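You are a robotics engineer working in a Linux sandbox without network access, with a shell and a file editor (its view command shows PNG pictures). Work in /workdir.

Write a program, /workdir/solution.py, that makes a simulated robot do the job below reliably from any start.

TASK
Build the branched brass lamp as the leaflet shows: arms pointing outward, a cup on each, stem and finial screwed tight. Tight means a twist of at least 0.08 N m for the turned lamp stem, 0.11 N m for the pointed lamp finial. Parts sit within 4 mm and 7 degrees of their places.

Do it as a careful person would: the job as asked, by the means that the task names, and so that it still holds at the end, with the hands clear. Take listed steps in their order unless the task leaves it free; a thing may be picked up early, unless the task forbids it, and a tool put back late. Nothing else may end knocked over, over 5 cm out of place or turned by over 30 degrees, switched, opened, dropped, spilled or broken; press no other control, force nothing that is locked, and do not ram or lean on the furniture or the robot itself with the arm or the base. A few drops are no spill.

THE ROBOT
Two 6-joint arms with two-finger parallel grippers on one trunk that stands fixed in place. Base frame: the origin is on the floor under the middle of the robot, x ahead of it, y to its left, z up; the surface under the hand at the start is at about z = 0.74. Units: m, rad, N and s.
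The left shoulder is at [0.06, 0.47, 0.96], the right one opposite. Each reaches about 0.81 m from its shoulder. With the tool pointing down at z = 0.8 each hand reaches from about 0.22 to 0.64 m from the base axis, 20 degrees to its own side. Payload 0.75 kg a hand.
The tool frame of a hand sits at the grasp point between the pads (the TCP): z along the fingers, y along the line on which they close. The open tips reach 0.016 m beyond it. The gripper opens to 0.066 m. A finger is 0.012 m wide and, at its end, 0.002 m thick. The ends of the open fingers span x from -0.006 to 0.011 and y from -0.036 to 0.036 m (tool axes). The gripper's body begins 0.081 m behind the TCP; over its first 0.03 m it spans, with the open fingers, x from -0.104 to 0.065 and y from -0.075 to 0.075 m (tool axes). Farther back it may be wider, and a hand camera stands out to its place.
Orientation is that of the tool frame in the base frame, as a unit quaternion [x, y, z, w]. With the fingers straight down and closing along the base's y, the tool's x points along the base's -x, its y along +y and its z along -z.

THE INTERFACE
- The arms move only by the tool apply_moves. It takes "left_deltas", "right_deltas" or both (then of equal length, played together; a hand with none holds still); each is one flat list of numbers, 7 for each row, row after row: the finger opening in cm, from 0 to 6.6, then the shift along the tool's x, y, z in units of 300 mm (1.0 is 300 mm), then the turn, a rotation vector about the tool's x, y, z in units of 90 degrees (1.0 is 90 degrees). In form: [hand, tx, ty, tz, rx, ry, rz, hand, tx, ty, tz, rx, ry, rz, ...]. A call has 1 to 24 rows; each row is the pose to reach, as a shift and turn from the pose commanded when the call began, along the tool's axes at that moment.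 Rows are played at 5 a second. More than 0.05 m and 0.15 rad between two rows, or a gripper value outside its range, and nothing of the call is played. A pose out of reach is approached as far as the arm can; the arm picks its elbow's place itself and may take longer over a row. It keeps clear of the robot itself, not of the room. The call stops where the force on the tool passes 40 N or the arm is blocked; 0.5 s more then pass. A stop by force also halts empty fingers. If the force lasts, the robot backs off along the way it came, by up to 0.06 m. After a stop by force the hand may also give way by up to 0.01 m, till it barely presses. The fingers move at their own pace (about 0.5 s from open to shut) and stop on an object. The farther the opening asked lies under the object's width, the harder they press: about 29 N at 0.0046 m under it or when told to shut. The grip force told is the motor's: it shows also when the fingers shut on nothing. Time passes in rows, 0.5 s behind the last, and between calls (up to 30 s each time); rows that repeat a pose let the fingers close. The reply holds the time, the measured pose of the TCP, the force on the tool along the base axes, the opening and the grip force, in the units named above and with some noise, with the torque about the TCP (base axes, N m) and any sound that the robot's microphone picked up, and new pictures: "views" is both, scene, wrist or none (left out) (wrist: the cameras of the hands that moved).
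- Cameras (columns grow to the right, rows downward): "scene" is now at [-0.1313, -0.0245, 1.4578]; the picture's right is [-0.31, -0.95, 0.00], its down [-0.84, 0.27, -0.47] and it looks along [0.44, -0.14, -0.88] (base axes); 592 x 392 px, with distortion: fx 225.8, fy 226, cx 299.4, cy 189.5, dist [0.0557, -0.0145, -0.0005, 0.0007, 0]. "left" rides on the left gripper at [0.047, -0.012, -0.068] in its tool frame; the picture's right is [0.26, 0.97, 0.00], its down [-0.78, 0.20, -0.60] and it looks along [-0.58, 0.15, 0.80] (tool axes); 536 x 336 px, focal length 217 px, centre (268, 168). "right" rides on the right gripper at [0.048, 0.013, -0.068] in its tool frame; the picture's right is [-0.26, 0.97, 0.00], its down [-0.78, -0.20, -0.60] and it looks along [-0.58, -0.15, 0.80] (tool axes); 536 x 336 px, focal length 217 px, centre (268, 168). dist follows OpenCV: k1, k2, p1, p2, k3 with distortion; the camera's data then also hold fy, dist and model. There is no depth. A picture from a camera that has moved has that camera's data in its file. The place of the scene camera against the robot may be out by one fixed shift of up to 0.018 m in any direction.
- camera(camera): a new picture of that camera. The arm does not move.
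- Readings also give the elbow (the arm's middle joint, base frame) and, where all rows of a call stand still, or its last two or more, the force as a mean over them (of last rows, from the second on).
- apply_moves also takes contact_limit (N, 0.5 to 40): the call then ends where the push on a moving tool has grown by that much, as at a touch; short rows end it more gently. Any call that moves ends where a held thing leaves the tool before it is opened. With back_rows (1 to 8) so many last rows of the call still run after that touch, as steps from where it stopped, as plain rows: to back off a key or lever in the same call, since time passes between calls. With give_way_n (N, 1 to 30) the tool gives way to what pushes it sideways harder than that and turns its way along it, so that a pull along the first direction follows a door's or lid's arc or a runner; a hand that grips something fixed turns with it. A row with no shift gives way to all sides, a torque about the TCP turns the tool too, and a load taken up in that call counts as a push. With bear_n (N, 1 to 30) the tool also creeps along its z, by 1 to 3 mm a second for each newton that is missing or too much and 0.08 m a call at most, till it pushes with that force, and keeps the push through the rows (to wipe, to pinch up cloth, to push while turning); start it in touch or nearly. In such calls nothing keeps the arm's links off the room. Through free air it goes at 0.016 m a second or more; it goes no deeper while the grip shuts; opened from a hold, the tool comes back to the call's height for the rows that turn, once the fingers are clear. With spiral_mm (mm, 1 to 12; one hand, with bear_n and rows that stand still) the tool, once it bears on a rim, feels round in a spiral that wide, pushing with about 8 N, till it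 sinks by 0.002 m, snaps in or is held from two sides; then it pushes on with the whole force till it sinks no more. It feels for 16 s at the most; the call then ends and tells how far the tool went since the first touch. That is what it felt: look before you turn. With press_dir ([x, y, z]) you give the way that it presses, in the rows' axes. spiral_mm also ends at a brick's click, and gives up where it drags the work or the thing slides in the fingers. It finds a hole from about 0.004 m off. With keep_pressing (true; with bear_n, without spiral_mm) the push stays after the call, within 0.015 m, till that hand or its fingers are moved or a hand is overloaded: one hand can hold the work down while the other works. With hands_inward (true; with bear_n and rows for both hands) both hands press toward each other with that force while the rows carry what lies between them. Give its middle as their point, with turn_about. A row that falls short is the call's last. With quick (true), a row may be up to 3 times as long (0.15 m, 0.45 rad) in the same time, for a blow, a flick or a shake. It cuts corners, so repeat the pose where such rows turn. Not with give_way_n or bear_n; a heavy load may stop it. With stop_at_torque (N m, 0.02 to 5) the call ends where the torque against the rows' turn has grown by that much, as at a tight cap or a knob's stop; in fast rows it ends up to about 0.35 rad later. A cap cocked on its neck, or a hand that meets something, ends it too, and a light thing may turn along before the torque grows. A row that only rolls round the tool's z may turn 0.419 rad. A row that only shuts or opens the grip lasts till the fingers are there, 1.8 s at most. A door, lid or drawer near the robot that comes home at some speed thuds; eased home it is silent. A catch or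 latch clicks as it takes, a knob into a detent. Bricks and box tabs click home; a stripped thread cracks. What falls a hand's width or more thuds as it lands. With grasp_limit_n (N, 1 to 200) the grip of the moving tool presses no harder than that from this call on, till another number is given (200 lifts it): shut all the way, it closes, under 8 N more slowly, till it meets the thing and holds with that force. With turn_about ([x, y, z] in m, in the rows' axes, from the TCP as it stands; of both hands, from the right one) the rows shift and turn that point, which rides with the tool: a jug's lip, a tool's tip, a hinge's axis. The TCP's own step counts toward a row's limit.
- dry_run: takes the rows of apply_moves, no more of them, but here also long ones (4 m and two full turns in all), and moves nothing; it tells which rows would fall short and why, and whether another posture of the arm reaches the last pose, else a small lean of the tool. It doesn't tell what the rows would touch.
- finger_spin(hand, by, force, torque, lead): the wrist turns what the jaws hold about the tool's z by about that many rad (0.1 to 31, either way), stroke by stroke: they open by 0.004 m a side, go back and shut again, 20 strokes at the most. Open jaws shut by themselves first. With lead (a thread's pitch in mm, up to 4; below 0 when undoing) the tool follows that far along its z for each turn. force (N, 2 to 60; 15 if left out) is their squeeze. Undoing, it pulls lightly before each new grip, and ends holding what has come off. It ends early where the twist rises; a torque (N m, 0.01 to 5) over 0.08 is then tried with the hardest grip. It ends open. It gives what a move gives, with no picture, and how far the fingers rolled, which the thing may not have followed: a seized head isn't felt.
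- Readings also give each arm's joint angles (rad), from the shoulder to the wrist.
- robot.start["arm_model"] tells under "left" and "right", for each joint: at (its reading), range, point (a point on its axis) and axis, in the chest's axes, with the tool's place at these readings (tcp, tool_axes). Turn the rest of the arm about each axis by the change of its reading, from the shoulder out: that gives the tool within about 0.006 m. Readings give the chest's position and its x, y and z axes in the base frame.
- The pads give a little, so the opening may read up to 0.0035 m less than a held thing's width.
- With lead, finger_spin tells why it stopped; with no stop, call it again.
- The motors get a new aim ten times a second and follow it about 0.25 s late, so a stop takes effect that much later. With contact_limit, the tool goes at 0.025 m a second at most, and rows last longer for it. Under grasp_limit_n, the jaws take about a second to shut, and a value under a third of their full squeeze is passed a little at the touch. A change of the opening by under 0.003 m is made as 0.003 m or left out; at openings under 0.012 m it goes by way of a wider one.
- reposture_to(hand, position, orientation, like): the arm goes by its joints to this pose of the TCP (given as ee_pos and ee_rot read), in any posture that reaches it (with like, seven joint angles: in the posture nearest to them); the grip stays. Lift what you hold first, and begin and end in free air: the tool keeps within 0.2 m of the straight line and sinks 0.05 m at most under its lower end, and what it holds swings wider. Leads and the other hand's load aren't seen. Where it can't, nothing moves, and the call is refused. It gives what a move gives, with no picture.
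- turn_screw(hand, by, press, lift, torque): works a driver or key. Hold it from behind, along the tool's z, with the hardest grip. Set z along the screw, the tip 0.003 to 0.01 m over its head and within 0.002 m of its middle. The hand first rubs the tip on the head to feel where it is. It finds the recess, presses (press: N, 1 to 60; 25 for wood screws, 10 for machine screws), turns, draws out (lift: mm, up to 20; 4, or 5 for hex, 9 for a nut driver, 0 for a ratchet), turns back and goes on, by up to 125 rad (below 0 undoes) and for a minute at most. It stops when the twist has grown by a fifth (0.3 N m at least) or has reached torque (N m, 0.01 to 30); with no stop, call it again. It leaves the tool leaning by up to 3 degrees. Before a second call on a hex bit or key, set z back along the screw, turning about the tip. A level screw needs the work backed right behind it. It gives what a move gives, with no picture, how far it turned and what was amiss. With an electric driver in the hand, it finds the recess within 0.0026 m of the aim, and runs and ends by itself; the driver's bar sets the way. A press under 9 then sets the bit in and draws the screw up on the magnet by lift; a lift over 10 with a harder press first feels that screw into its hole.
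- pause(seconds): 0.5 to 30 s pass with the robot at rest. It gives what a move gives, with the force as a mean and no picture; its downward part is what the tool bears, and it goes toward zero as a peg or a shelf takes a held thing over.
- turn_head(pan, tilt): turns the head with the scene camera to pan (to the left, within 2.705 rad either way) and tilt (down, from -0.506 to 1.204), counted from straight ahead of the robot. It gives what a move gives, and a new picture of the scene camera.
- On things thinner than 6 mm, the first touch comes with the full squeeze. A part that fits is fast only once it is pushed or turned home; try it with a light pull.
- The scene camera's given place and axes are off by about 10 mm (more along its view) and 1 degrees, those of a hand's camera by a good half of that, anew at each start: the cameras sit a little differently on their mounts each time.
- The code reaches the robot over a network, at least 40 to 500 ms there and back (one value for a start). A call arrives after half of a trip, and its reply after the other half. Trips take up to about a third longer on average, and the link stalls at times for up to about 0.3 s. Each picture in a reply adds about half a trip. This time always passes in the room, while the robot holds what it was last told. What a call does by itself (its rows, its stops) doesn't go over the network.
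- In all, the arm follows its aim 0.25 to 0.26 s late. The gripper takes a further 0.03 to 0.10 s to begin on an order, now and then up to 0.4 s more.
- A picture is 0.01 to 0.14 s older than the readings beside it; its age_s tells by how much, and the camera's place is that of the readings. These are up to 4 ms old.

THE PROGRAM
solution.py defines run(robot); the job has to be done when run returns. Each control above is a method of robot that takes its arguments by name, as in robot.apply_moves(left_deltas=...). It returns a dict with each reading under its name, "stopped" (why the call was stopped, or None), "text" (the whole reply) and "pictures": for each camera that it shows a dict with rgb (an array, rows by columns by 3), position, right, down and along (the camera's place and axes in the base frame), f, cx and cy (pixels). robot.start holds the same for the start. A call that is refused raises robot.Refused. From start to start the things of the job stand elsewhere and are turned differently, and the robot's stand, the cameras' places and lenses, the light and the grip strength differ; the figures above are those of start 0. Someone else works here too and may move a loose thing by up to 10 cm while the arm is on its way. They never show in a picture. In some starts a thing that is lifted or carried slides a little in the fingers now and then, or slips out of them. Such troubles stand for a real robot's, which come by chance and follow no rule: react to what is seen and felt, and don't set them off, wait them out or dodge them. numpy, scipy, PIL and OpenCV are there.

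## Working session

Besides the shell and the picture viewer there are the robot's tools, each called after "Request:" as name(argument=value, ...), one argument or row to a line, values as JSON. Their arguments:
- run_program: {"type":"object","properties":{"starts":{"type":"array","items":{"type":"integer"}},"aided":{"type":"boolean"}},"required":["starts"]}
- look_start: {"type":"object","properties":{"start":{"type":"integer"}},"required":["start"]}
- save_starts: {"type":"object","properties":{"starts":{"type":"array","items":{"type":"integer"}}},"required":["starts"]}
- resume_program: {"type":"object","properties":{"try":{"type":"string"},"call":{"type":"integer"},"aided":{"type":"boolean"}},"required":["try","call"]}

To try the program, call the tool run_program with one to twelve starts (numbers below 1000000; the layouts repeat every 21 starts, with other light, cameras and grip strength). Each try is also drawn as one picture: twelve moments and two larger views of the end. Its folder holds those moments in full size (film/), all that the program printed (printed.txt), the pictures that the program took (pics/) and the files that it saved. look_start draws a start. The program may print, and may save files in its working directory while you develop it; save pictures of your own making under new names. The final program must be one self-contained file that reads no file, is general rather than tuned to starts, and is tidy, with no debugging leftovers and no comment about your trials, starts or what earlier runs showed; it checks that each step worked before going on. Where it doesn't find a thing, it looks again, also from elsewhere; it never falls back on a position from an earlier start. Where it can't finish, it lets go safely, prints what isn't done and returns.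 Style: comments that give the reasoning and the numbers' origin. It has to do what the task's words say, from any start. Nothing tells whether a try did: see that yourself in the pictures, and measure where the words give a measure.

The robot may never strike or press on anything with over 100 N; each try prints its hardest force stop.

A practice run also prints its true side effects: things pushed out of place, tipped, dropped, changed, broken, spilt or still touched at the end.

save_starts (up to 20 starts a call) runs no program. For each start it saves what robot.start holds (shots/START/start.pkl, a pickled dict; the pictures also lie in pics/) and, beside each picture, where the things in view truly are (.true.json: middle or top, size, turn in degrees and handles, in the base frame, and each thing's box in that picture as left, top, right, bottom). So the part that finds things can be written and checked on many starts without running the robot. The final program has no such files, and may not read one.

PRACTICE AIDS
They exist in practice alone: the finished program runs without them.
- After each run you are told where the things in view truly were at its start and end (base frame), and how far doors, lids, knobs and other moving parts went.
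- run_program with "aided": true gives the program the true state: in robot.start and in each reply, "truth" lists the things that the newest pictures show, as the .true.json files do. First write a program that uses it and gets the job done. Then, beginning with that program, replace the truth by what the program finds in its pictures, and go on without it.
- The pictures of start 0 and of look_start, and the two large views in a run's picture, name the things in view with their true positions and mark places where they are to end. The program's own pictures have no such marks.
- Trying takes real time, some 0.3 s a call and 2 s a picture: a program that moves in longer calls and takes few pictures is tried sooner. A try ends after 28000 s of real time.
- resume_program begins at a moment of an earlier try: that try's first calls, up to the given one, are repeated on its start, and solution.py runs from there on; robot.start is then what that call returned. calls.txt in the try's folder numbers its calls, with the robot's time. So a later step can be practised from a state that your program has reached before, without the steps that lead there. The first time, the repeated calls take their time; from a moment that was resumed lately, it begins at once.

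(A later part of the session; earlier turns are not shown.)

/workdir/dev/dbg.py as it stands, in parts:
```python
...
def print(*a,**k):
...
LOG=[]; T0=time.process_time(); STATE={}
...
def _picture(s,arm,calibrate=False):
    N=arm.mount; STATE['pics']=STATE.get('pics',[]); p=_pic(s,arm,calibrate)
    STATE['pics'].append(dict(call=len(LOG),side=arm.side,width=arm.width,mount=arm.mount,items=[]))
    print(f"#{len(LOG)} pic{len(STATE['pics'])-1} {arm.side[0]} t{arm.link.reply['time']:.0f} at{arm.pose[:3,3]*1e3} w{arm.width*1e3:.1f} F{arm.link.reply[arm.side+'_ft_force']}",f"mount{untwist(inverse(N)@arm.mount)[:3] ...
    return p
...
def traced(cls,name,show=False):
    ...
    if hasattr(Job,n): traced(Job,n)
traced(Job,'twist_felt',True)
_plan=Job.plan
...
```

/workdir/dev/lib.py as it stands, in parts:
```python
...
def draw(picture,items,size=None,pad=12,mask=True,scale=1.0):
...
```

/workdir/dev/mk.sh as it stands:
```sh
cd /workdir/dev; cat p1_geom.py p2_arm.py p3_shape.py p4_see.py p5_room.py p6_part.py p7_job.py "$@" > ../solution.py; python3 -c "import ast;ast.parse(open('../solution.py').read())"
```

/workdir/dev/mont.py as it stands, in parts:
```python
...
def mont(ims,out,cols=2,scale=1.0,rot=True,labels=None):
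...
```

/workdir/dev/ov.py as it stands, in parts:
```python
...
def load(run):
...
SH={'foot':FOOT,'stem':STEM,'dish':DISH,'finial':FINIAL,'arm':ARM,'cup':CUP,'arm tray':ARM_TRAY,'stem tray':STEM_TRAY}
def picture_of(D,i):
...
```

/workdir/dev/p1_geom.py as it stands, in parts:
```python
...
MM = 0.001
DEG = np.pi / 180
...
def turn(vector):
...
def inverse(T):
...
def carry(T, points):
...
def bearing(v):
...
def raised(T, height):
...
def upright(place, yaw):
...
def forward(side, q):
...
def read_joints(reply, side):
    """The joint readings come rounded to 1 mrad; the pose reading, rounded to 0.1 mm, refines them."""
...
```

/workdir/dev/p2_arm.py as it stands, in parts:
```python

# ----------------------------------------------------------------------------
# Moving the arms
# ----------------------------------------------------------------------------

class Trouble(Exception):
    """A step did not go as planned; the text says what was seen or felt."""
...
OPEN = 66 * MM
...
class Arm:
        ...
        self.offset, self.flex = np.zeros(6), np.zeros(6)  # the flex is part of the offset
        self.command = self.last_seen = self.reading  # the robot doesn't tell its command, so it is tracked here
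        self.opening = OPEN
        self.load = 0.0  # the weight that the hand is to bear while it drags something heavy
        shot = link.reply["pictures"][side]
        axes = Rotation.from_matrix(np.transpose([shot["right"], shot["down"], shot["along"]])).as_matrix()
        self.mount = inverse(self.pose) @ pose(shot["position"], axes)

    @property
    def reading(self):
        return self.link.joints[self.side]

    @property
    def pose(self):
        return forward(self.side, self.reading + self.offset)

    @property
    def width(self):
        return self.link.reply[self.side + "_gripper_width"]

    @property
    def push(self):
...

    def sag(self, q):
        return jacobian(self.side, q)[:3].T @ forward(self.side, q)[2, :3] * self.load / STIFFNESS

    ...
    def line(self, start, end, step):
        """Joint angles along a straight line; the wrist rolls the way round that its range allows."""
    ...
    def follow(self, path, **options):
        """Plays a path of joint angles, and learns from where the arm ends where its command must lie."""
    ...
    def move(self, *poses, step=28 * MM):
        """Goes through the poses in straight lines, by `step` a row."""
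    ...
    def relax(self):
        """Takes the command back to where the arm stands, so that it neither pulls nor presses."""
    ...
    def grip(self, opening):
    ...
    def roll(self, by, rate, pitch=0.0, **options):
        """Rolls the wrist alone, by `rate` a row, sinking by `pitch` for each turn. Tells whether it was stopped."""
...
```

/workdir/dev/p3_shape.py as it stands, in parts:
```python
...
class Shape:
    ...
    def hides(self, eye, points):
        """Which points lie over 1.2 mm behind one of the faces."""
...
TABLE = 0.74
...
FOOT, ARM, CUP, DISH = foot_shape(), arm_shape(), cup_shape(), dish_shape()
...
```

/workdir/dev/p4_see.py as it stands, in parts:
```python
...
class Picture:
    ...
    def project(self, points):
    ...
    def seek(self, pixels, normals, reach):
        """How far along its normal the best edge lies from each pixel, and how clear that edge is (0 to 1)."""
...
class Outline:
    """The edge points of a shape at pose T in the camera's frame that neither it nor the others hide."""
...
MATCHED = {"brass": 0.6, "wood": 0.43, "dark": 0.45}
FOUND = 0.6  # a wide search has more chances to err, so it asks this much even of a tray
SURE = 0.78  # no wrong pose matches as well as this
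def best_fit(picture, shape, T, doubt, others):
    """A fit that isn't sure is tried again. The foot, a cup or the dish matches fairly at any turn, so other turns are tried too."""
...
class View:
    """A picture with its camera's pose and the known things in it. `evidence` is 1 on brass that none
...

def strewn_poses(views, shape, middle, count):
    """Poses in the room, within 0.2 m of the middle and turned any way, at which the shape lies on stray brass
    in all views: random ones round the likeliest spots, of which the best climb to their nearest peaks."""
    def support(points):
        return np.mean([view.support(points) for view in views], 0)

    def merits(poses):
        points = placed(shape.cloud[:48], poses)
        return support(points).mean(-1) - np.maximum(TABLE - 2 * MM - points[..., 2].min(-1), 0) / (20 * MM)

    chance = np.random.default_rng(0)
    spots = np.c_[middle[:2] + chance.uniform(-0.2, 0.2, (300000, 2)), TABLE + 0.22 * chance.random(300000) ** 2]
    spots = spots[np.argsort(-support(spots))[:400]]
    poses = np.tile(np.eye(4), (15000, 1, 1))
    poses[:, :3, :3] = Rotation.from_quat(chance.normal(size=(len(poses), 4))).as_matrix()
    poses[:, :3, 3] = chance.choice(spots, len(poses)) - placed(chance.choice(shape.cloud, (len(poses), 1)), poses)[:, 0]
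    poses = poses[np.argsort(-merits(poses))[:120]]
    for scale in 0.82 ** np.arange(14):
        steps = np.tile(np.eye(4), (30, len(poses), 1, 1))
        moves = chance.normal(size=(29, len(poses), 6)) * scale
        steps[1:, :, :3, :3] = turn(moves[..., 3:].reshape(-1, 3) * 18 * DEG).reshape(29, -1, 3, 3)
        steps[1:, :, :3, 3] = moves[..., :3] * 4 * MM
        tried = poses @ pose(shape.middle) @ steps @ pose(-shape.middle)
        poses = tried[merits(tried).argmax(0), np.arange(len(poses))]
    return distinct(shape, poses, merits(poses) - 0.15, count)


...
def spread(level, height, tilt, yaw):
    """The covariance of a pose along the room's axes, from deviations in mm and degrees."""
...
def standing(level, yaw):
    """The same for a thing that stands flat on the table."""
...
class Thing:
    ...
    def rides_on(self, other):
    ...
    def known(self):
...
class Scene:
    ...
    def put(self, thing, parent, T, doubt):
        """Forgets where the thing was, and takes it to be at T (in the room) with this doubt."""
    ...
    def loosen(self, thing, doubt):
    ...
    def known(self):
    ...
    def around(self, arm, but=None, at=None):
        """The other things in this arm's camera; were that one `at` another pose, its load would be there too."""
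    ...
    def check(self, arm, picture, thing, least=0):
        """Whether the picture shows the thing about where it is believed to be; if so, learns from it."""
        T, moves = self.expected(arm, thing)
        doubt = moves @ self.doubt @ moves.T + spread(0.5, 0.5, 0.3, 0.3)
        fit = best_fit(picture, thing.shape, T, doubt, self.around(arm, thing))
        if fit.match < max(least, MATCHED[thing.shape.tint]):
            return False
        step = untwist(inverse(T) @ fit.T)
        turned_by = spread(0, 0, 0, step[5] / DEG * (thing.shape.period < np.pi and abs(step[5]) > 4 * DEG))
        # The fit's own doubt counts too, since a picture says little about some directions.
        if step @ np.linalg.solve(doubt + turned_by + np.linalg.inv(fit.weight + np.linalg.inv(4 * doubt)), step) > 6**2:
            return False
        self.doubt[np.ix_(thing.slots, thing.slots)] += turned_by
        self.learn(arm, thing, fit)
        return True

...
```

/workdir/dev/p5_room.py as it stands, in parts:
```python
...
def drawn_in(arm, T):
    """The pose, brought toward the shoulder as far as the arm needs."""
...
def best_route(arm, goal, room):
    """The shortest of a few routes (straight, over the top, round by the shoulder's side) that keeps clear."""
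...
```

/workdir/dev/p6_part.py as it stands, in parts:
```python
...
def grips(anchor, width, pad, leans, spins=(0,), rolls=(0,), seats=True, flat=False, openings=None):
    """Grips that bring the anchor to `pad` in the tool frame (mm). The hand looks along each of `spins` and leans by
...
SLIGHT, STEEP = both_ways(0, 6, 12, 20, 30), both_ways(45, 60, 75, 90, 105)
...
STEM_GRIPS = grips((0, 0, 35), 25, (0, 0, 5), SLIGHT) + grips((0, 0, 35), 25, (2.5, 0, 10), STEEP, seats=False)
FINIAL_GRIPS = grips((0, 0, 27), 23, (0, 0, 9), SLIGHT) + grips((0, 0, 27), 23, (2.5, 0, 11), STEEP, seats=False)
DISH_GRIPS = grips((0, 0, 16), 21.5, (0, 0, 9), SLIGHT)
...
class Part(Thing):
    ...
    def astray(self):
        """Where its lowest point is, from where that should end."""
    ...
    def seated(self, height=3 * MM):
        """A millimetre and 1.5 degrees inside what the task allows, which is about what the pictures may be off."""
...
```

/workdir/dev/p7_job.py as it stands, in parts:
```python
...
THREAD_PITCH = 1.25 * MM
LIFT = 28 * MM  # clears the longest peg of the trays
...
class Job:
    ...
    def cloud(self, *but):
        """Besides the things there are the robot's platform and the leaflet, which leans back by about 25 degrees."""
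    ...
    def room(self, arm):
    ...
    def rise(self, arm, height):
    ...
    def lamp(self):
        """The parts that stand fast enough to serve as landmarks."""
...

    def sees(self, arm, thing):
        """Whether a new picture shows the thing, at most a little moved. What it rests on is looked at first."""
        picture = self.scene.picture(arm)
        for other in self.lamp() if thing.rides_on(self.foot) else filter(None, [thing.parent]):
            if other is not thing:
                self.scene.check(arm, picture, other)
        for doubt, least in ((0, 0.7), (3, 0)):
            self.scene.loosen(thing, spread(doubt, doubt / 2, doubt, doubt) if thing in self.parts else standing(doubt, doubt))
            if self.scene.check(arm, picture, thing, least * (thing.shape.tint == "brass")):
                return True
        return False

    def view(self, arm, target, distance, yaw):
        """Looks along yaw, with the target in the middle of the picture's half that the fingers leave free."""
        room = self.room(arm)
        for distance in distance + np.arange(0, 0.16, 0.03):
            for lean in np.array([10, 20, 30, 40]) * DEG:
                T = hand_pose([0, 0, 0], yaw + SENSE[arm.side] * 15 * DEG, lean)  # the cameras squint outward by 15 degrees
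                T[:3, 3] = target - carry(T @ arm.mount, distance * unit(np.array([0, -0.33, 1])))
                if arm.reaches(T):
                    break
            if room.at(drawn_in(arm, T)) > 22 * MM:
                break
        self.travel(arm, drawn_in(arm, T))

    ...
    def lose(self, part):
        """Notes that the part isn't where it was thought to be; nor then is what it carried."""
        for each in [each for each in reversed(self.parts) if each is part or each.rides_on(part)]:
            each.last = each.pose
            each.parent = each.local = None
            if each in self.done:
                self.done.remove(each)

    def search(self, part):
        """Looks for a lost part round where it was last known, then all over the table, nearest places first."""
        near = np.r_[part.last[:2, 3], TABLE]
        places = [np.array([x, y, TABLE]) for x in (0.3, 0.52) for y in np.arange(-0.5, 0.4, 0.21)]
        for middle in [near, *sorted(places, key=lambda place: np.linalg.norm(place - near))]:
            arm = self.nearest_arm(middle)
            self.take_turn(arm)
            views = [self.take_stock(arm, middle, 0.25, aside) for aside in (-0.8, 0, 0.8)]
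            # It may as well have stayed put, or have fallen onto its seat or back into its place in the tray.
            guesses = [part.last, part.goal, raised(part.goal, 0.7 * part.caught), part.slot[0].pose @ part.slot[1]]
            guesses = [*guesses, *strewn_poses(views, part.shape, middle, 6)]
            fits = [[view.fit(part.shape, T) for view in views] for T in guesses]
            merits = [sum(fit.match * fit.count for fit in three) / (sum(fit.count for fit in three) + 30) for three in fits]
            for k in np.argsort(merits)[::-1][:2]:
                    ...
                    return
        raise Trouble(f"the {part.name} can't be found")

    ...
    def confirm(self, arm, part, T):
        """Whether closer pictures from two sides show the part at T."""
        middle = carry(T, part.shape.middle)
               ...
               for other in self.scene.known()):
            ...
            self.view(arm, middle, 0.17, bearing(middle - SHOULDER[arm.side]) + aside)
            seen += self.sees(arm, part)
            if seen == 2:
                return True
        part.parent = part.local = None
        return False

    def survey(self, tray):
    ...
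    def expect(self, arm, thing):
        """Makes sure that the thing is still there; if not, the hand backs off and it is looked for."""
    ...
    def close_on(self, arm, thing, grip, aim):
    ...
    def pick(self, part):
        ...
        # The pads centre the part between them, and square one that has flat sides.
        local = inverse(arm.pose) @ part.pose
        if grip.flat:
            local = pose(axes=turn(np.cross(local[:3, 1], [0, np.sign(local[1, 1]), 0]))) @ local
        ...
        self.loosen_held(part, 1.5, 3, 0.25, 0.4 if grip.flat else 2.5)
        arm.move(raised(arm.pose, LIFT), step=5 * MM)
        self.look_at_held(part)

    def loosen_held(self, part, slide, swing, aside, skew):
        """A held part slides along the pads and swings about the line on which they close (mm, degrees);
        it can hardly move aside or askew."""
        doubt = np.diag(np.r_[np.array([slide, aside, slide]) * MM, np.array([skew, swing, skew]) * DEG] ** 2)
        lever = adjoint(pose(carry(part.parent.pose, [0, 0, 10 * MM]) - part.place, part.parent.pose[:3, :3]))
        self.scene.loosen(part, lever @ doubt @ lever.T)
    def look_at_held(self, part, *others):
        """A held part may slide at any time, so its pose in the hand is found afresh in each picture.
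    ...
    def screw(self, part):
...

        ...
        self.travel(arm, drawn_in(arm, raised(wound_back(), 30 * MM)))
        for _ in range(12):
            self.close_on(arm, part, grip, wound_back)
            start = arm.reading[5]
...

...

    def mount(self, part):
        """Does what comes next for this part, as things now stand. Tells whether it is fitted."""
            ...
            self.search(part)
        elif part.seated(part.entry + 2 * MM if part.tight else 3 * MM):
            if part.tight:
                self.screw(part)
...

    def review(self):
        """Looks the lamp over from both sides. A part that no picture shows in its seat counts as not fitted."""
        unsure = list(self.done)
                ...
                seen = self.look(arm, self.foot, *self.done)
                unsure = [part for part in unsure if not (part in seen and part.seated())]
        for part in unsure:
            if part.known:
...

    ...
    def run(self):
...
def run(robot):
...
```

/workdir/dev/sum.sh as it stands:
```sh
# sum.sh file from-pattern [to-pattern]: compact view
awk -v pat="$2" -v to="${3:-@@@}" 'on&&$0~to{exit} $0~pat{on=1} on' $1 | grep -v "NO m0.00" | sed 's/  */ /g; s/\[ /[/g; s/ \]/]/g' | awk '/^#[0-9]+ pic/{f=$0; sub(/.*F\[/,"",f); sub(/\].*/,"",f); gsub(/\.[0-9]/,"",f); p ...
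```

View /workdir/view/a.png

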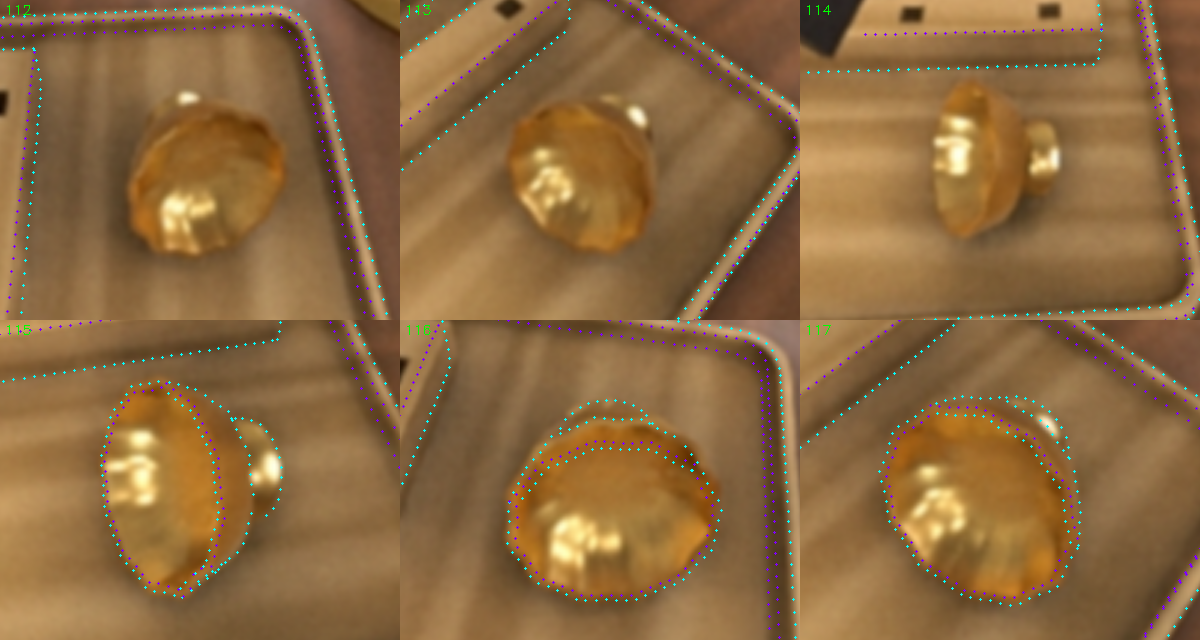

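```bash
cd /workdir/dev; tail -1 ../runs/033_start4/dbg.txt; cat > t7.py <<'EOF'
from ov import *
np.set_printoptions(precision=2,suppress=True,linewidth=170)
D=load('33:4')
off=np.array(eval(open('/workdir/runs/033_start4/dbg.txt').read().split('offsets')[-1].split(']')[0].replace('[','').strip().replace('  ',' ').replace('  ',' ').replace(' ',',').join('[]')))*DEG
def cam(i):
    p=D['pics'][i]; o=D['log'][p['call']-1][2]; return forward(p['side'],read_joints(o,p['side'])+off)@p['mount']
def parts(pic,shape,T):
    L=Outline(pic,shape,T,[]); gaps,clear=pic.seek(L.pixels,L.normals,2)
    ray=np.c_[(L.pixels+1.5*L.normals-pic.centre)/pic.focal,np.ones(len(gaps))]
    outer=~shape.hides(inverse(T)[:3,3],carry(inverse(T),ray*2))
    m=clear*(abs(gaps)<1)
    return f'outer {outer.sum()} m{m[outer].mean():.2f} clear{clear[outer].mean():.2f} inner {(~outer).sum()} m{m[~outer].mean():.2f}'
W=cam(115)@[T for n,T,ok in D['pics'][115]['items'] if 'cup' in n][-1]
print(carry(W,CUP.middle),np.arccos(W[2,2])/DEG)
ims=[]
for i in (112,113,114,115,116,117,118,119,120):
    pic,p=picture_of(D,i); T=inverse(cam(i))@W
    f=best_fit(pic,CUP,T,spread(1,1,2,2),[]); U=cam(i)@f.T
    print(i,round(f.match,2),carry(U,CUP.middle)*1e3,round(np.arccos(U[2,2])/DEG),round(bearing(U[:3,2])/DEG),parts(pic,CUP,f.T)); ims.append(draw(pic,[(CUP,f.T)],300))
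mont(ims[:8],'/workdir/view/a.png',4,1)
EOF
python t7.py
```

```text
offsets [-0.2 -0.1 -0.3  2.8 -1.2 -0.6] [ 1.6  0.3 -0.  -3.8  2.3 -3.3] calls 529 pics 211 cpu113
[0.41 0.12 0.76] 62.94219806158379
112 0.65 [411.58 124.04 763.28] 64 106 outer 63 m0.53 clear0.90 inner 60 m0.60
113 0.72 [411.34 123.72 763.13] 63 108 outer 64 m0.40 clear0.83 inner 56 m0.62
114 0.71 [412.33 122.88 762.39] 63 108 outer 67 m0.74 clear0.95 inner 39 m0.58
115 0.68 [412.28 122.89 762.56] 63 107 outer 81 m0.61 clear0.87 inner 71 m0.60
116 0.56 [411.65 123.83 764.33] 64 108 outer 72 m0.47 clear0.72 inner 85 m0.48
117 0.58 [411.4  123.57 764.15] 64 106 outer 68 m0.38 clear0.69 inner 88 m0.50
118 0.69 [412.37 122.88 761.97] 63 108 outer 82 m0.69 clear0.90 inner 70 m0.51
119 0.61 [411.47 124.03 764.91] 64 106 outer 73 m0.32 clear0.76 inner 84 m0.47
120 0.68 [411.03 124.21 765.84] 65 106 outer 68 m0.20 clear0.61 inner 86 m0.59
```

View /workdir/view/a.png

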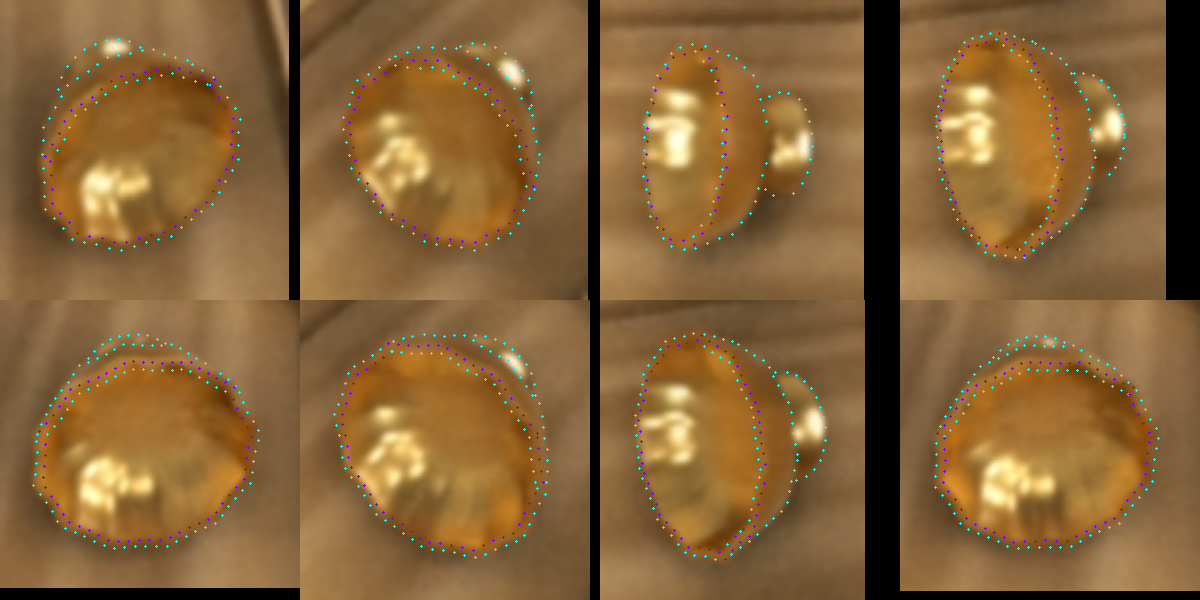

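```bash
cd /workdir/dev; python - <<'EOF'
def sub(f,*pairs):
    s=open(f).read()
    for a,b in zip(pairs[::2],pairs[1::2]):
        assert s.count(a)==1,(f,s.count(a),a[:60])
        s=s.replace(a,b)
    open(f,'w').write(s)
def between(f,a,b,new):
    s=open(f).read(); i=s.index(a); j=s.index(b,i); open(f,'w').write(s[:i]+new+s[j:])
open('ed.py','w').write('''def sub(f,*pairs):
    s=open(f).read()
    for a,b in zip(pairs[::2],pairs[1::2]):
        assert s.count(a)==1,(f,s.count(a),a[:60])
        s=s.replace(a,b)
    open(f,'w').write(s)
def between(f,a,b,new):
    s=open(f).read(); i=s.index(a); j=s.index(b,i); open(f,'w').write(s[:i]+new+s[j:])
''')
sub('p6_part.py','grips((0, 0, 27), 23, (0, 0, 9), SLIGHT)','grips((0, 0, 27), 23, (0, 0, 2), SLIGHT)')
sub('p4_see.py','''FOUND = 0.6 ''','''FAINT = 0.47  # brass that lies on its side mirrors the wood round it; this is enough where the colour agrees too
FOUND = 0.6 ''',
'''        fit = best_fit(picture, thing.shape, T, doubt, self.around(arm, thing))
        if fit.match < max(least, MATCHED[thing.shape.tint]):
            return False
''','''        others = self.around(arm, thing)
        fit = best_fit(picture, thing.shape, T, doubt, others)
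        if fit.match < least or fit.match < MATCHED[thing.shape.tint] and not (
                fit.match > FAINT and View(picture, np.eye(4), others).support(carry(fit.T, thing.shape.cloud)).mean() > 0.4):
            return False
''',
'''def strewn_poses(views, shape, middle, count):
    """Poses in the room, within 0.2 m of the middle and turned any way, at which the shape lies on stray brass
    in all views: random ones round the likeliest spots, of which the best climb to their nearest peaks."""
    def support(points):
        return np.mean([view.support(points) for view in views], 0)
''','''def strewn_poses(views, shape, middle, farthest, count):
    """Poses in the room, within 0.2 m of the middle, short of x = farthest and turned any way, at which the shape lies on
    stray brass in all views: random ones round the likeliest spots, of which the best climb to their nearest peaks."""
    def support(points):
        return np.mean([view.support(points) for view in views], 0) * (points[..., 0] < farthest)
''')
between('p7_job.py','    def sees(','    def view(','''    def sees(self, arm, thing):
        """Whether a new picture shows the thing, at most a little moved. What it rests on is looked at first."""
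        picture = self.scene.picture(arm)
        if thing.rides_on(self.foot):
            for doubt in (0, 6):
                self.scene.loosen(self.foot, spread(doubt, 0, 0, doubt))
                if [other for other in self.lamp() if other is not thing and self.scene.check(arm, picture, other)]:
                    break
        elif thing.parent:
            self.scene.check(arm, picture, thing.parent)
        for doubt, least in ((0, 0.7), (3, 0)):
            self.scene.loosen(thing, spread(doubt, doubt / 2, doubt, doubt) if thing in self.parts else standing(doubt, doubt))
            if self.scene.check(arm, picture, thing, least * (thing.shape.tint == "brass")):
                return True
        return False

''')
between('p7_job.py','            guesses = [*guesses, *strewn','        raise Trouble(f"the {part.name} can\'t be found")','''            guesses = [*guesses, *strewn_poses(views, part.shape, middle, self.leaflet, 6)]  # the leaflet shows brass too
            for merit, T in sorted((judged(views, part.shape, T) for T in guesses), key=lambda found: -found[0])[:2]:
                if merit > 0.45 and self.confirm(arm, part, T):
                    return
''')
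sub('p4_see.py','''

# ----------------------------------------------------------------------------
# What is known of the scene''','''

def judged(views, shape, T):
    """How well the views show the shape near T, by edges and by colour, and its pose in the view that shows it best."""
    fits = [view.fit(shape, T) for view in views]
    edges = sum(fit.match * fit.count for fit in fits) / (sum(fit.count for fit in fits) + 30)
    colour = np.mean([view.support(carry(T, shape.cloud)) for view in views])
    view, fit = max(zip(views, fits), key=lambda pair: pair[1].match * pair[1].count)
    return edges + 0.3 * colour, inverse(view.back) @ fit.T


# ----------------------------------------------------------------------------
# What is known of the scene''')
sub('p7_job.py','''            seen += self.sees(arm, part)
            if seen == 2:
                return True
''','''            seen += self.sees(arm, part)
            points = carry(part.pose, part.shape.cloud)
            afloat = min(abs(points[:, 2].min() - TABLE), cKDTree(self.cloud(part)).query(points)[0].min())
            if seen >= 2 and afloat < 5 * MM:
                return True
''',
'''        """Whether closer pictures from two sides show the part at T."""''','''        """Whether closer pictures from two sides show the part at T, resting on something."""''',
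'''        local = inverse(arm.pose) @ part.pose
        if grip.flat:''','''        local, under, start = inverse(arm.pose) @ part.pose, part.parent, arm.pose[2, 3]
        if grip.flat:''',
'''        arm.move(raised(arm.pose, LIFT), step=5 * MM)
        self.look_at_held(part)
''','''        arm.move(raised(arm.pose, LIFT), step=5 * MM)
        if arm.pose[2, 3] < start + 0.4 * LIFT:
            arm.relax()
            self.scene.put(part, under, part.pose, spread(2, 2, 3, 3))
            part.misses = 0
            raise Trouble(f"the {part.name} doesn't come up")
        self.look_at_held(part)
''',
'''        elif part.seated(part.entry + 2 * MM if part.tight else 3 * MM):
''','''        elif part.seated(part.entry + 2 * MM if part.tight else 3 * MM) and not part.misses:
''',
'''            each.parent = each.local = None
''','''            each.parent, each.local, each.misses = None, None, 0
''',
'''                unsure = [part for part in unsure if not (part in seen and part.seated())]
''','''                fitted = [part for part in self.done if part in seen and part.seated()]
                unsure = [part for part in unsure if not any(each is part or each.rides_on(part) for each in fitted)]
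''',
'''A part that no picture shows in its seat counts as not fitted."""''','''A part counts as fitted if a picture shows it, or what it carries, in its seat."""''')
between('p7_job.py','        for _ in range(12):\n            self.close_on(arm, part, grip, wound_back)','    def mount(','''        stiff, first = False, part.astray[2]
        for stroke in range(16):
            self.close_on(arm, part, grip, wound_back)
            start = arm.reading[5]
            # A quick stroke overruns its stop and rolls the part toward the pads' edge, so tightening takes a new grip.
            tight = stiff and self.tighten(arm, part)
            stiff = not stiff and arm.roll(5.3, 0.225, THREAD_PITCH, stop_at_torque=0.1)
            turned_by = abs(arm.reading[5] - start)
            arm.grip(OPEN)
            arm.roll(-turned_by, 0.4)
            self.scene.loosen(part, spread(0.3, 1, 0.5, 0))
            self.scene.loosen(self.foot, spread(1.5, 0, 0, 5 if stiff or tight else 1))
            self.expect(arm, part)
            if tight and part.seated():
                return self.rise(arm, 45 * MM)
            if tight or stroke == 3 and part.astray[2] > max(first - 1.5 * MM, 3 * MM):
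                break
        part.misses += 1
        raise Trouble(f"the {part.name} stays {part.astray[2] / MM:.1f} mm over its seat, {'tight' if tight else 'loose'}")

    def tighten(self, arm, part):
        """Turns slowly, and tells whether the twist beyond the wrist's friction passed the task's figure by 0.07 N m.
        From about 0.3 N m the pads slip or the foot turns along, which keeps the thread from being overdone."""
        if not arm.roll(0.6, 0.04, stop_at_torque=part.tight + 0.07):
            return False
        # After a stop the wrist springs back, which may undo a little, so the last turn ends without one.
        for _ in range(7):
            arm.roll(0.05, 0.03)
            if arm.twist > part.tight + 0.2:
                break
        return True

''')
sub('p2_arm.py','''    def sag(self, q):''','''    @property
    def twist(self):
        """The torque against a clockwise turn of an upright hand, with about 0.05 N m of friction in it."""
        return self.link.reply[self.side + "_wrist_torque"][2]

    def sag(self, q):''')
sub('dbg.py',"traced(Job,'twist_felt',True)","""_tighten=Job.tighten
def tighten(s,arm,part):
    n=len(LOG); r=_tighten(s,arm,part); print('   tighten',r,[o[arm.side+'_wrist_torque'][2] for _,_,o in LOG[n:]]); return r
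Job.tighten=tighten
_judged=judged
def judged(views,shape,T):
    m,U=_judged(views,shape,T); STATE.setdefault('judged',[]).append((m,U))
    if m>0.4: print(f'     judged {m:.2f} at{carry(U,shape.middle)*1e3} tilt{np.arccos(np.clip(U[2,2],-1,1))/DEG:.0f}')
    return m,U""",
"mount=arm.mount,items=[])","mount=arm.mount,items=[],cam=arm.pose@arm.mount,known={t.name:t.pose for t in s.known()})")
EOF
grep -n "import" p1_geom.py; cat > e17.py <<'EOF'

# practice only: lets chosen parts fall on the way to their seats
def main(job):
    rng=np.random.default_rng(int(job.link.reply['left_ee_pos'][0]*1e4+job.link.reply['right_ee_pos'][1]*1e5+time.time())%99991)
    todo=[job.stem,job.branches[rng.integers(3)],job.cups[rng.integers(3)],job.dish,job.finial]
    _insert=job.insert
    def insert(part,spin):
        if part in todo:
            todo.remove(part); arm=part.parent
            goal=drawn_in(arm,raised(part.goal@spin,part.entry+20*MM)@inverse(part.local))
            path=[]; at=arm.pose
            for T in best_route(arm,goal,job.room(arm)): path+=arm.line(at,T,28*MM); at=T
            arm.follow(path[:1+rng.integers(len(path))]); arm.grip(arm.width+8*MM); arm.grip(0)
            print('Trouble: (practice drop of',part.name,'at',part.place*1e3,')'); raise Trouble('slipped')
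        _insert(part,spin)
    job.insert=insert
    job.run()
EOF
sh mk.sh dbg.py; python t4.py 3 | tail -1
```

```text
1:import cv2
2:import numpy as np
3:from scipy.interpolate import CubicSpline
4:from scipy.spatial.transform import Rotation
3 arm t:l11/0 foot:r25/22 sm:r6/6 a1:l13/0 a2:l8/0 a3:l10/0 c1:l1/0 c2:l1/0 c3:l0/0 dh:r16/0n fl:r1/0 arm t:l10/0 11s
```

```bash
cd /workdir/dev; sed -i 's/^from scipy.spatial.transform import Rotation/from scipy.spatial import cKDTree\nfrom scipy.spatial.transform import Rotation/' p1_geom.py; sh mk.sh dbg.py; python -c "import ast;ast.parse(open('../solution.py').read())"
```

```text
(no output)
```

Request:
run_program(
  starts=[3,4,6,7],
  aided=true,
)

```text
start 3: the program ran to its end; ended at 1153 s after 557 calls; force stops 0; side effects: none; picture: runs/035_start3/film.png
truly, at the start (base frame, m): brass lamp foot middle [0.536, -0.046, 0.783], turned -106.0 degrees; curved lamp arm middle [0.573, 0.255, 0.773], turned 6.0 degrees; small lamp cup middle [0.473, 0.252, 0.76], turned -84.0 degrees; curved lamp arm middle [0.578, 0.201, 0.773], turned 6.0 degrees; small lamp cup middle [0.479, 0.191, 0.76], turned -84.0 degrees; curved lamp arm middle [0.584, 0.146, 0.773], turned 6.0 degrees; small lamp cup middle [0.486, 0.129, 0.76], turned -84.0 degrees; five-spout lamp dish middle [0.504, -0.24, 0.756], turned -92.0 degrees; turned lamp stem middle [0.606, -0.204, 0.795], turned -92.0 degrees; pointed lamp finial middle [0.603, -0.284, 0.772], turned -92.0 degrees; lamp stem tray middle [0.546, -0.241, 0.748], turned -92.0 degrees; lamp arm tray middle [0.539, 0.197, 0.753], turned -84.0 degrees; branched lamp leaflet middle [0.805, -0.04, 0.873], turned -97.0 degrees
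truly, at the end (base frame, m): brass lamp foot middle [0.281, 0.015, 0.783], turned -81.0 degrees; curved lamp arm middle [0.26, -0.039, 0.821], turned -111.0 degrees; small lamp cup middle [0.249, -0.066, 0.849], turned -73.0 degrees; curved lamp arm middle [0.245, 0.061, 0.821], turned 129.0 degrees; small lamp cup middle [0.226, 0.084, 0.849], turned -116.0 degrees; curved lamp arm middle [0.339, 0.024, 0.821], turned 9.0 degrees; small lamp cup middle [0.368, 0.028, 0.849], turned -98.0 degrees; five-spout lamp dish middle [0.281, 0.016, 0.894], turned -39.0 degrees; turned lamp stem middle [0.281, 0.015, 0.866], turned -49.0 degrees; pointed lamp finial middle [0.281, 0.015, 0.932], turned -65.0 degrees; lamp stem tray middle [0.544, -0.242, 0.748], turned -93.0 degrees; lamp arm tray middle [0.539, 0.211, 0.753], turned -83.0 degrees
#66 Trouble: the foot wasn't where it was expected
#557 The lamp is built.

start 4: the program ran to its end; ended at 1627 s after 699 calls; force stops 0; side effects: none; picture: runs/035_start4/film.png
truly, at the start (base frame, m): brass lamp foot middle [0.468, -0.182, 0.783], turned -77.0 degrees; curved lamp arm middle [0.518, 0.123, 0.773], turned 4.0 degrees; small lamp cup middle [0.419, 0.122, 0.76], turned -86.0 degrees; curved lamp arm middle [0.523, 0.068, 0.773], turned 4.0 degrees; small lamp cup middle [0.423, 0.061, 0.76], turned -86.0 degrees; curved lamp arm middle [0.527, 0.014, 0.773], turned 4.0 degrees; small lamp cup middle [0.428, 0.0, 0.76], turned -86.0 degrees; five-spout lamp dish middle [0.447, -0.407, 0.756], turned -91.0 degrees; turned lamp stem middle [0.548, -0.369, 0.795], turned -91.0 degrees; pointed lamp finial middle [0.546, -0.449, 0.772], turned -91.0 degrees; lamp arm tray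 middle [0.483, 0.066, 0.753], turned -86.0 degrees; lamp stem tray middle [0.489, -0.408, 0.748], turned -91.0 degrees; branched lamp leaflet middle [0.73, -0.158, 0.873], turned -86.0 degrees
truly, at the end (base frame, m): brass lamp foot middle [0.287, 0.018, 0.783], turned -85.0 degrees; curved lamp arm middle [0.262, -0.035, 0.821], turned -115.0 degrees; small lamp cup middle [0.403, 0.227, 0.76], turned -87.0 degrees; curved lamp arm middle [0.254, 0.066, 0.821], turned 125.0 degrees; small lamp cup middle [0.406, 0.165, 0.76], turned -87.0 degrees; curved lamp arm middle [0.298, 0.09, 0.755], turned -16.0 degrees; small lamp cup middle [0.409, 0.104, 0.76], turned -87.0 degrees; five-spout lamp dish middle [0.446, -0.407, 0.756], turned -91.0 degrees; turned lamp stem middle [0.287, 0.018, 0.866], turned -36.0 degrees; pointed lamp finial middle [0.545, -0.449, 0.772], turned -91.0 degrees; lamp stem tray middle [0.488, -0.408, 0.748], turned -91.0 degrees; lamp arm tray middle [0.466, 0.168, 0.753], turned -87.0 degrees; rosewood cloth box middle [0.517, 0.665, 0.768], turned -90.0 degrees
#239 Trouble: the left arm was stopped: stopped in row 11 (left hand): the held thing left the tool; the commanded pose is now the meas
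#294 Trouble: the arm 3 wasn't where it was expected
#341 Trouble: no hand can take the arm 3 as it lies
#394 Trouble: the arm 3 wasn't where it was expected
#446 Trouble: the arm 3 wasn't where it was expected
#493 Trouble: no hand can take the arm 3 as it lies
#598 Trouble: the arm 3 can't be found
#651 Trouble: the arm 3 wasn't where it was expected
#698 Trouble: no hand can take the arm 3 as it lies
#698 Given up, because no hand can take the arm 3 as it lies.
#699 Not fitted: arm 3, cup 1, cup 2, cup 3, dish, finial

start 6: the program ran to its end; ended at 1183 s after 544 calls; force stops 0; side effects: none; picture: runs/035_start6/film.png
truly, at the start (base frame, m): brass lamp foot middle [0.471, -0.176, 0.783], turned -81.0 degrees; curved lamp arm middle [0.51, 0.132, 0.773], turned 8.0 degrees; small lamp cup middle [0.411, 0.124, 0.76], turned -82.0 degrees; curved lamp arm middle [0.518, 0.077, 0.773], turned 8.0 degrees; small lamp cup middle [0.419, 0.063, 0.76], turned -82.0 degrees; curved lamp arm middle [0.526, 0.023, 0.773], turned 8.0 degrees; small lamp cup middle [0.428, 0.002, 0.76], turned -82.0 degrees; five-spout lamp dish middle [0.446, -0.379, 0.756], turned -89.0 degrees; turned lamp stem middle [0.545, -0.337, 0.795], turned -89.0 degrees; pointed lamp finial middle [0.547, -0.417, 0.772], turned -89.0 degrees; lamp stem tray middle [0.488, -0.378, 0.748], turned -89.0 degrees; lamp arm tray middle [0.479, 0.072, 0.753], turned -82.0 degrees; branched lamp leaflet middle [0.74, -0.149, 0.873], turned -94.0 degrees
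truly, at the end (base frame, m): brass lamp foot middle [0.293, 0.014, 0.783], turned -82.0 degrees; curved lamp arm middle [0.271, -0.04, 0.821], turned -112.0 degrees; small lamp cup middle [0.261, -0.067, 0.849], turned -109.0 degrees; curved lamp arm middle [0.257, 0.06, 0.821], turned 128.0 degrees; small lamp cup middle [0.24, 0.084, 0.849], turned -105.0 degrees; curved lamp arm middle [0.351, 0.022, 0.821], turned 8.0 degrees; small lamp cup middle [0.381, 0.026, 0.849], turned -68.0 degrees; five-spout lamp dish middle [0.294, 0.015, 0.894], turned -35.0 degrees; turned lamp stem middle [0.293, 0.014, 0.866], turned -32.0 degrees; pointed lamp finial middle [0.293, 0.014, 0.932], turned -20.0 degrees; lamp stem tray middle [0.485, -0.379, 0.748], turned -89.0 degrees; rosewood cloth box middle [0.517, 0.665, 0.768], turned -90.0 degrees; lamp arm tray middle [0.492, 0.086, 0.753], turned -81.0 degrees
#544 The lamp is built.

start 7: the program ran to its end; ended at 1619 s after 672 calls; force stops 0; side effects: none; picture: runs/035_start7/film.png
truly, at the start (base frame, m): brass lamp foot middle [0.533, -0.144, 0.783], turned -56.0 degrees; curved lamp arm middle [0.569, 0.185, 0.773], turned 2.0 degrees; small lamp cup middle [0.47, 0.188, 0.76], turned -88.0 degrees; curved lamp arm middle [0.571, 0.13, 0.773], turned 2.0 degrees; small lamp cup middle [0.472, 0.127, 0.76], turned -88.0 degrees; curved lamp arm middle [0.573, 0.075, 0.773], turned 2.0 degrees; small lamp cup middle [0.473, 0.065, 0.76], turned -88.0 degrees; five-spout lamp dish middle [0.492, -0.365, 0.756], turned -89.0 degrees; turned lamp stem middle [0.592, -0.323, 0.795], turned -89.0 degrees; pointed lamp finial middle [0.593, -0.403, 0.772], turned -89.0 degrees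; lamp arm tray middle [0.532, 0.129, 0.753], turned -88.0 degrees; lamp stem tray middle [0.534, -0.364, 0.748], turned -89.0 degrees
truly, at the end (base frame, m): brass lamp foot middle [0.293, 0.011, 0.783], turned -79.0 degrees; curved lamp arm middle [0.274, -0.044, 0.821], turned -109.0 degrees; small lamp cup middle [0.264, -0.072, 0.849], turned -152.0 degrees; curved lamp arm middle [0.255, 0.056, 0.821], turned 131.0 degrees; small lamp cup middle [0.236, 0.077, 0.849], turned -126.0 degrees; curved lamp arm middle [0.35, 0.022, 0.821], turned 11.0 degrees; small lamp cup middle [0.379, 0.027, 0.849], turned -86.0 degrees; five-spout lamp dish middle [0.293, 0.011, 0.894], turned -39.0 degrees; turned lamp stem middle [0.293, 0.011, 0.866], turned -43.0 degrees; pointed lamp finial middle [0.293, 0.011, 0.932], turned -20.0 degrees; lamp stem tray middle [0.533, -0.365, 0.748], turned -89.0 degrees; lamp arm tray middle [0.53, 0.143, 0.753], turned -88.0 degrees
#354 Trouble: the cup 2 isn't seen in the hand
#362 Trouble: the cup 2 isn't seen in the hand
#650 Trouble: the arm tray wasn't where it was expected
#672 The lamp is built.
```

```bash
cd /workdir; grep -h "tighten" runs/035_start*/dbg.txt | cut -c1-100; sh dev/sum.sh runs/035_start4/dbg.txt "search arm" "#30[0-9]" | sed 's/ | foot ok[^|]*//; s/ | stem ok[^|]*//' | cut -c1-110 | head -64
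```

```text
   tighten True [-0.17, 0.21, 0.18, 0.23, 0.34]
   tighten True [-0.15, 0.21, 0.23, 0.26, 0.18, 0.25, 0.17, 0.18]
   tighten True [0.02, 0.3]
   tighten True [0.0, 0.34]
   tighten True [-0.14, 0.2, 0.43]
   tighten True [-0.02, 0.23, 0.27, 0.37]
   tighten True [-0.1, 0.26, 0.33]

== #242 search arm 3 cpu30
#244 pic79 F4, -4, -1 | arm tray ok m0.81 err[2.8 -8. 0.5] tilt 0
#246 pic80 F3, -4, -0 | arm tray ok m0.60 err[2. -8.6 0.6] tilt 0
#248 pic81 F-0, 4, -1 | arm tray ok m0.68 err[2.1 -8.9 0.5] tilt 0
 judged 0.52 at[296.4 90.4 762.7] tilt21
 judged 0.52 at[298.6 84.8 781.1] tilt33
 judged 0.48 at[297.8 70.3 764.1] tilt38
 judged 0.46 at[297.5 70.2 762.5] tilt56
== #248 confirm arm 3 cpu35
#250 pic82 F2, -6, -0 | arm 3 NO m0.54 | arm 3 NO m0.49
#252 pic83 F-2, 3, 0 | arm 3 NO m0.46 | arm 3 NO m0.45
#254 pic84 F4, -5, -1 | arm 3 NO m0.45 | arm 3 NO m0.42
== #254 confirm arm 3 cpu36
#256 pic85 F3, -4, -1 | arm 3 NO m0.53 | arm 3 NO m0.52
#258 pic86 F-2, 3, 0 | arm 3 NO m0.38 | arm 3 NO m0.42
#260 pic87 F3, -4, -2 | arm 3 NO m0.52 | arm 3 NO m0.47
#262 pic88 F0, -0, -2 | arm tray ok m0.77 err[2.3 -9.1 0.6] tilt 0
#264 pic89 F3, -4, -0 | arm tray ok m0.64 err[2.1 -9. 0.5] tilt 0
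#266 pic90 F-1, 4, -0 | arm tray ok m0.70 err[2.1 -8.9 0.5] tilt 0
 judged 0.51 at[294.8 81.5 754.] tilt30
 judged 0.52 at[289.4 88.9 772.6] tilt26
 judged 0.54 at[295.9 83.8 769.3] tilt31
 judged 0.42 at[299.9 78. 767.] tilt103
 judged 0.47 at[308.5 91.9 776.8] tilt105
 judged 0.42 at[304.8 62.4 779.3] tilt49
== #266 confirm arm 3 cpu42
#268 pic91 F-3, 4, 0 | arm 3 NO m0.45 | arm 3 NO m0.45
#270 pic92 F-4, 4, 0 | arm 3 NO m0.37 | arm 3 NO m0.44
#272 pic93 F3, -5, -1 | arm 3 NO m0.48 | arm 3 NO m0.54
== #272 confirm arm 3 cpu44
#274 pic94 F-1, 4, -0 | arm 3 NO m0.45 | arm 3 NO m0.46
#276 pic95 F-2, 2, 1 | arm 3 NO m0.41 | arm 3 NO m0.47
#278 pic96 F3, -4, -1 | arm 3 NO m0.45 | arm 3 NO m0.50
#281 pic97 F-2, -4, -0
#283 pic98 F3, 5, -1
#285 pic99 F-3, -2, 0
 judged 0.45 at[285.9 84.4 758.4] tilt147
 judged 0.47 at[297.4 77.2 761.5] tilt93
== #285 confirm arm 3 cpu47
#287 pic100 F-6, -8, -2 | arm 3 ok m0.74 err[1.2 -9.1 4.9] tilt 16
#289 pic101 F2, 7, -0 | arm 3 NO m0.63
== #289 pick arm 3 cpu48
 plan 3 -> left cost553 grip58 open24 lean 33/0 to table [256.4 333.1 752.9] tilt90 cpu0.9
#292 pic102 F-2, 3, 2 | arm 3 NO m0.34 | arm 3 NO m0.33
Trouble: the arm 3 wasn't where it was expected
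== #294 recover cpu49
== #294 search arm 3 cpu49
#296 pic103 F4, -4, -0
#298 pic104 F3, -5, -1
```

```bash
cd /workdir/dev; cat > t8.py <<'EOF'
from ov import *
# t8.py run part x y idx... : crops round a room point with all known things and the part's last fit
D=load(sys.argv[1]); name=sys.argv[2]; P=np.array([float(sys.argv[3]),float(sys.argv[4]),0.755]); ims=[]
for i in map(int,sys.argv[5:]):
    pic,p=picture_of(D,i); back=inverse(p['cam'])
    its=[(SH[n.rstrip(' 123')],T) for n,T,ok in p['items'] if n==name][-1:]
    c=carry(back,P); s=200/(0.075*pic.focal/c[2])
    im=draw(pic,its or [(FOOT,back@p['known']['foot'])],None,scale=s,mask=False); cx,cy=(pic.project(c)*s).astype(int)
    ims.append(im[max(cy-160,0):max(cy+160,9),max(cx-200,0):max(cx+200,9)])
mont(ims,'/workdir/view/a.png',3,1,labels=sys.argv[5:])
EOF
i=$(awk '/search arm/{on=1} on&&/ pic/{sub("pic","",$2); print $2; exit}' ../runs/035_start4/dbg.txt); python t8.py 35:4 "arm 3" 0.298 0.09 $(seq $i $((i+5)))
```

```text
(no output)
```

View /workdir/view/a.png

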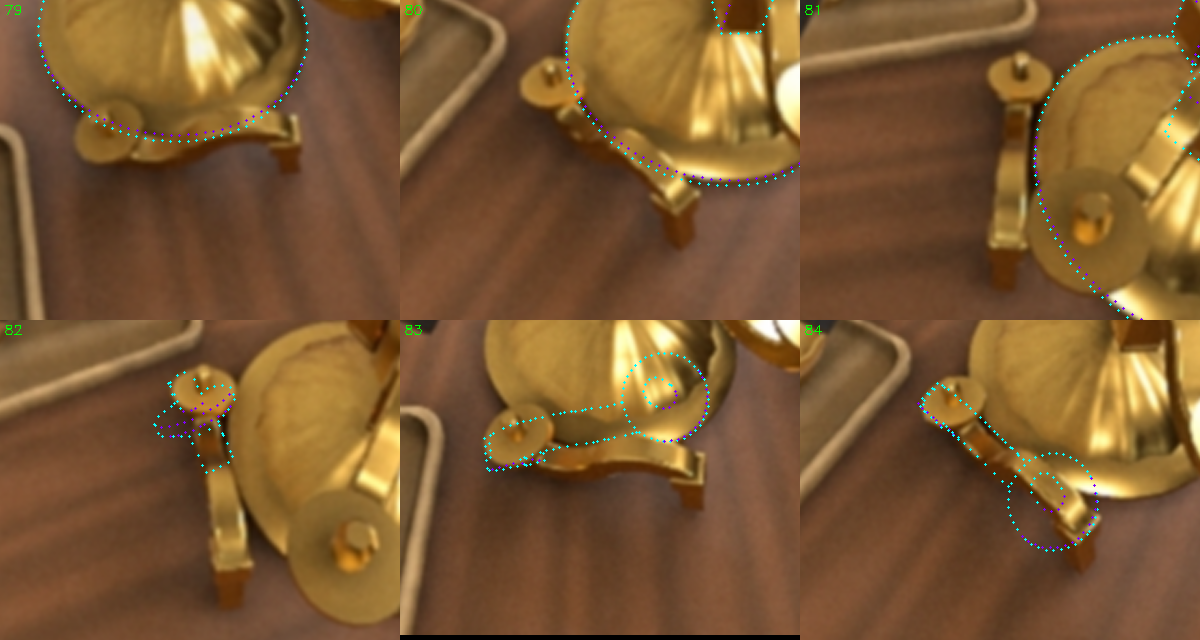

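```bash
cd /workdir/dev; cat > sv.py <<'EOF'
from ov import *
np.set_printoptions(precision=2,suppress=True,linewidth=170)
def views_of(D,idx,skip=()):
    V=[]
    for i in idx:
        pic,p=picture_of(D,i); back=inverse(p['cam'])
        V.append(View(pic,p['cam'],[(SH[n.rstrip(' 123')],back@T) for n,T in p['known'].items() if n not in skip]))
    return V
def triples(run):
    """stock-view triples: (part, picture numbers)"""
    r,s=run.split(':'); out=[]; part=None; cur=[]
    for l in open(f'/workdir/runs/{int(r):03d}_start{s}/dbg.txt'):
        w=l.split()
        if l.startswith('=='):
            cur=[]
            if w[2]=='search': part=' '.join(w[3:-1])
            elif w[2]=='confirm': cur=None; left=3
            else: part=None
        elif l.startswith('#') and w[1].startswith('pic') and part:
            if cur is None:
                left-=1
                if left==0: cur=[]
                continue
            cur.append(int(w[1][3:]))
            if len(cur)==3: out.append((part,cur)); cur=[]
    return out
if __name__=='__main__':
    D=load('35:4'); V=views_of(D,(79,80,81))
    best=[]
    for yaw in (-20,-16,-12):
      for y in (.080,.084):
        T=upright([0,0,0],yaw*DEG)@pose(axes=turn([0,16*DEG,0])); T[:3,3]=np.array([.300,y,.755])-carry(T,ARM.middle)
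        best.append(judged(V,ARM,T))
    m,T=max(best,key=lambda b:b[0]); m,T=judged(V,ARM,T); print(m,carry(T,ARM.middle),[round(v.support(carry(T,ARM.cloud)).mean(),2) for v in V],[round(v.fit(ARM,T).match,2) for v in V])
    for U in strewn_poses(V,ARM,np.array([.35,.1,.74]),.62,6): print(carry(U,ARM.middle),[round(v.support(carry(U,ARM.cloud)).mean(),2) for v in V])
    ims=[]
    for v in V:
        e=np.dstack([np.clip(v.evidence*127+128,0,255).astype(np.uint8)]*3); px=v.picture.project(carry(v.back@T,ARM.cloud)); c=px.mean(0).astype(int)
        e=cv2.resize(e,None,fx=3,fy=3)
        for q in px[:100]: cv2.circle(e,tuple((q*3+1).astype(int)),1,(0,0,255),-1)
        ims.append(e[max(c[1]*3-160,0):c[1]*3+160,max(c[0]*3-200,0):c[0]*3+200])
    mont(ims,'/workdir/view/a.png',3,1); print(triples('35:4')[:6])
EOF
python sv.py
```

```text
0.8619675 [0.3  0.08 0.75] [np.float32(0.18), np.float32(0.31), np.float32(0.35)] [np.float32(0.85), np.float32(0.84), np.float32(0.83)]
[0.29 0.08 0.75] [np.float32(0.22), np.float32(0.31), np.float32(0.35)]
[0.3  0.08 0.78] [np.float32(0.21), np.float32(0.36), np.float32(0.39)]
[0.29 0.07 0.76] [np.float32(0.22), np.float32(0.32), np.float32(0.39)]
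[0.3  0.06 0.76] [np.float32(0.2), np.float32(0.32), np.float32(0.37)]
[0.31 0.04 0.76] [np.float32(0.23), np.float32(0.32), np.float32(0.3)]
[0.3  0.08 0.76] [np.float32(0.09), np.float32(0.27), np.float32(0.47)]
[('arm 3', [79, 80, 81]), ('arm 3', [88, 89, 90]), ('arm 3', [97, 98, 99]), ('arm 3', [103, 104, 105]), ('arm 3', [112, 113, 114]), ('arm 3', [121, 122, 123])]
```

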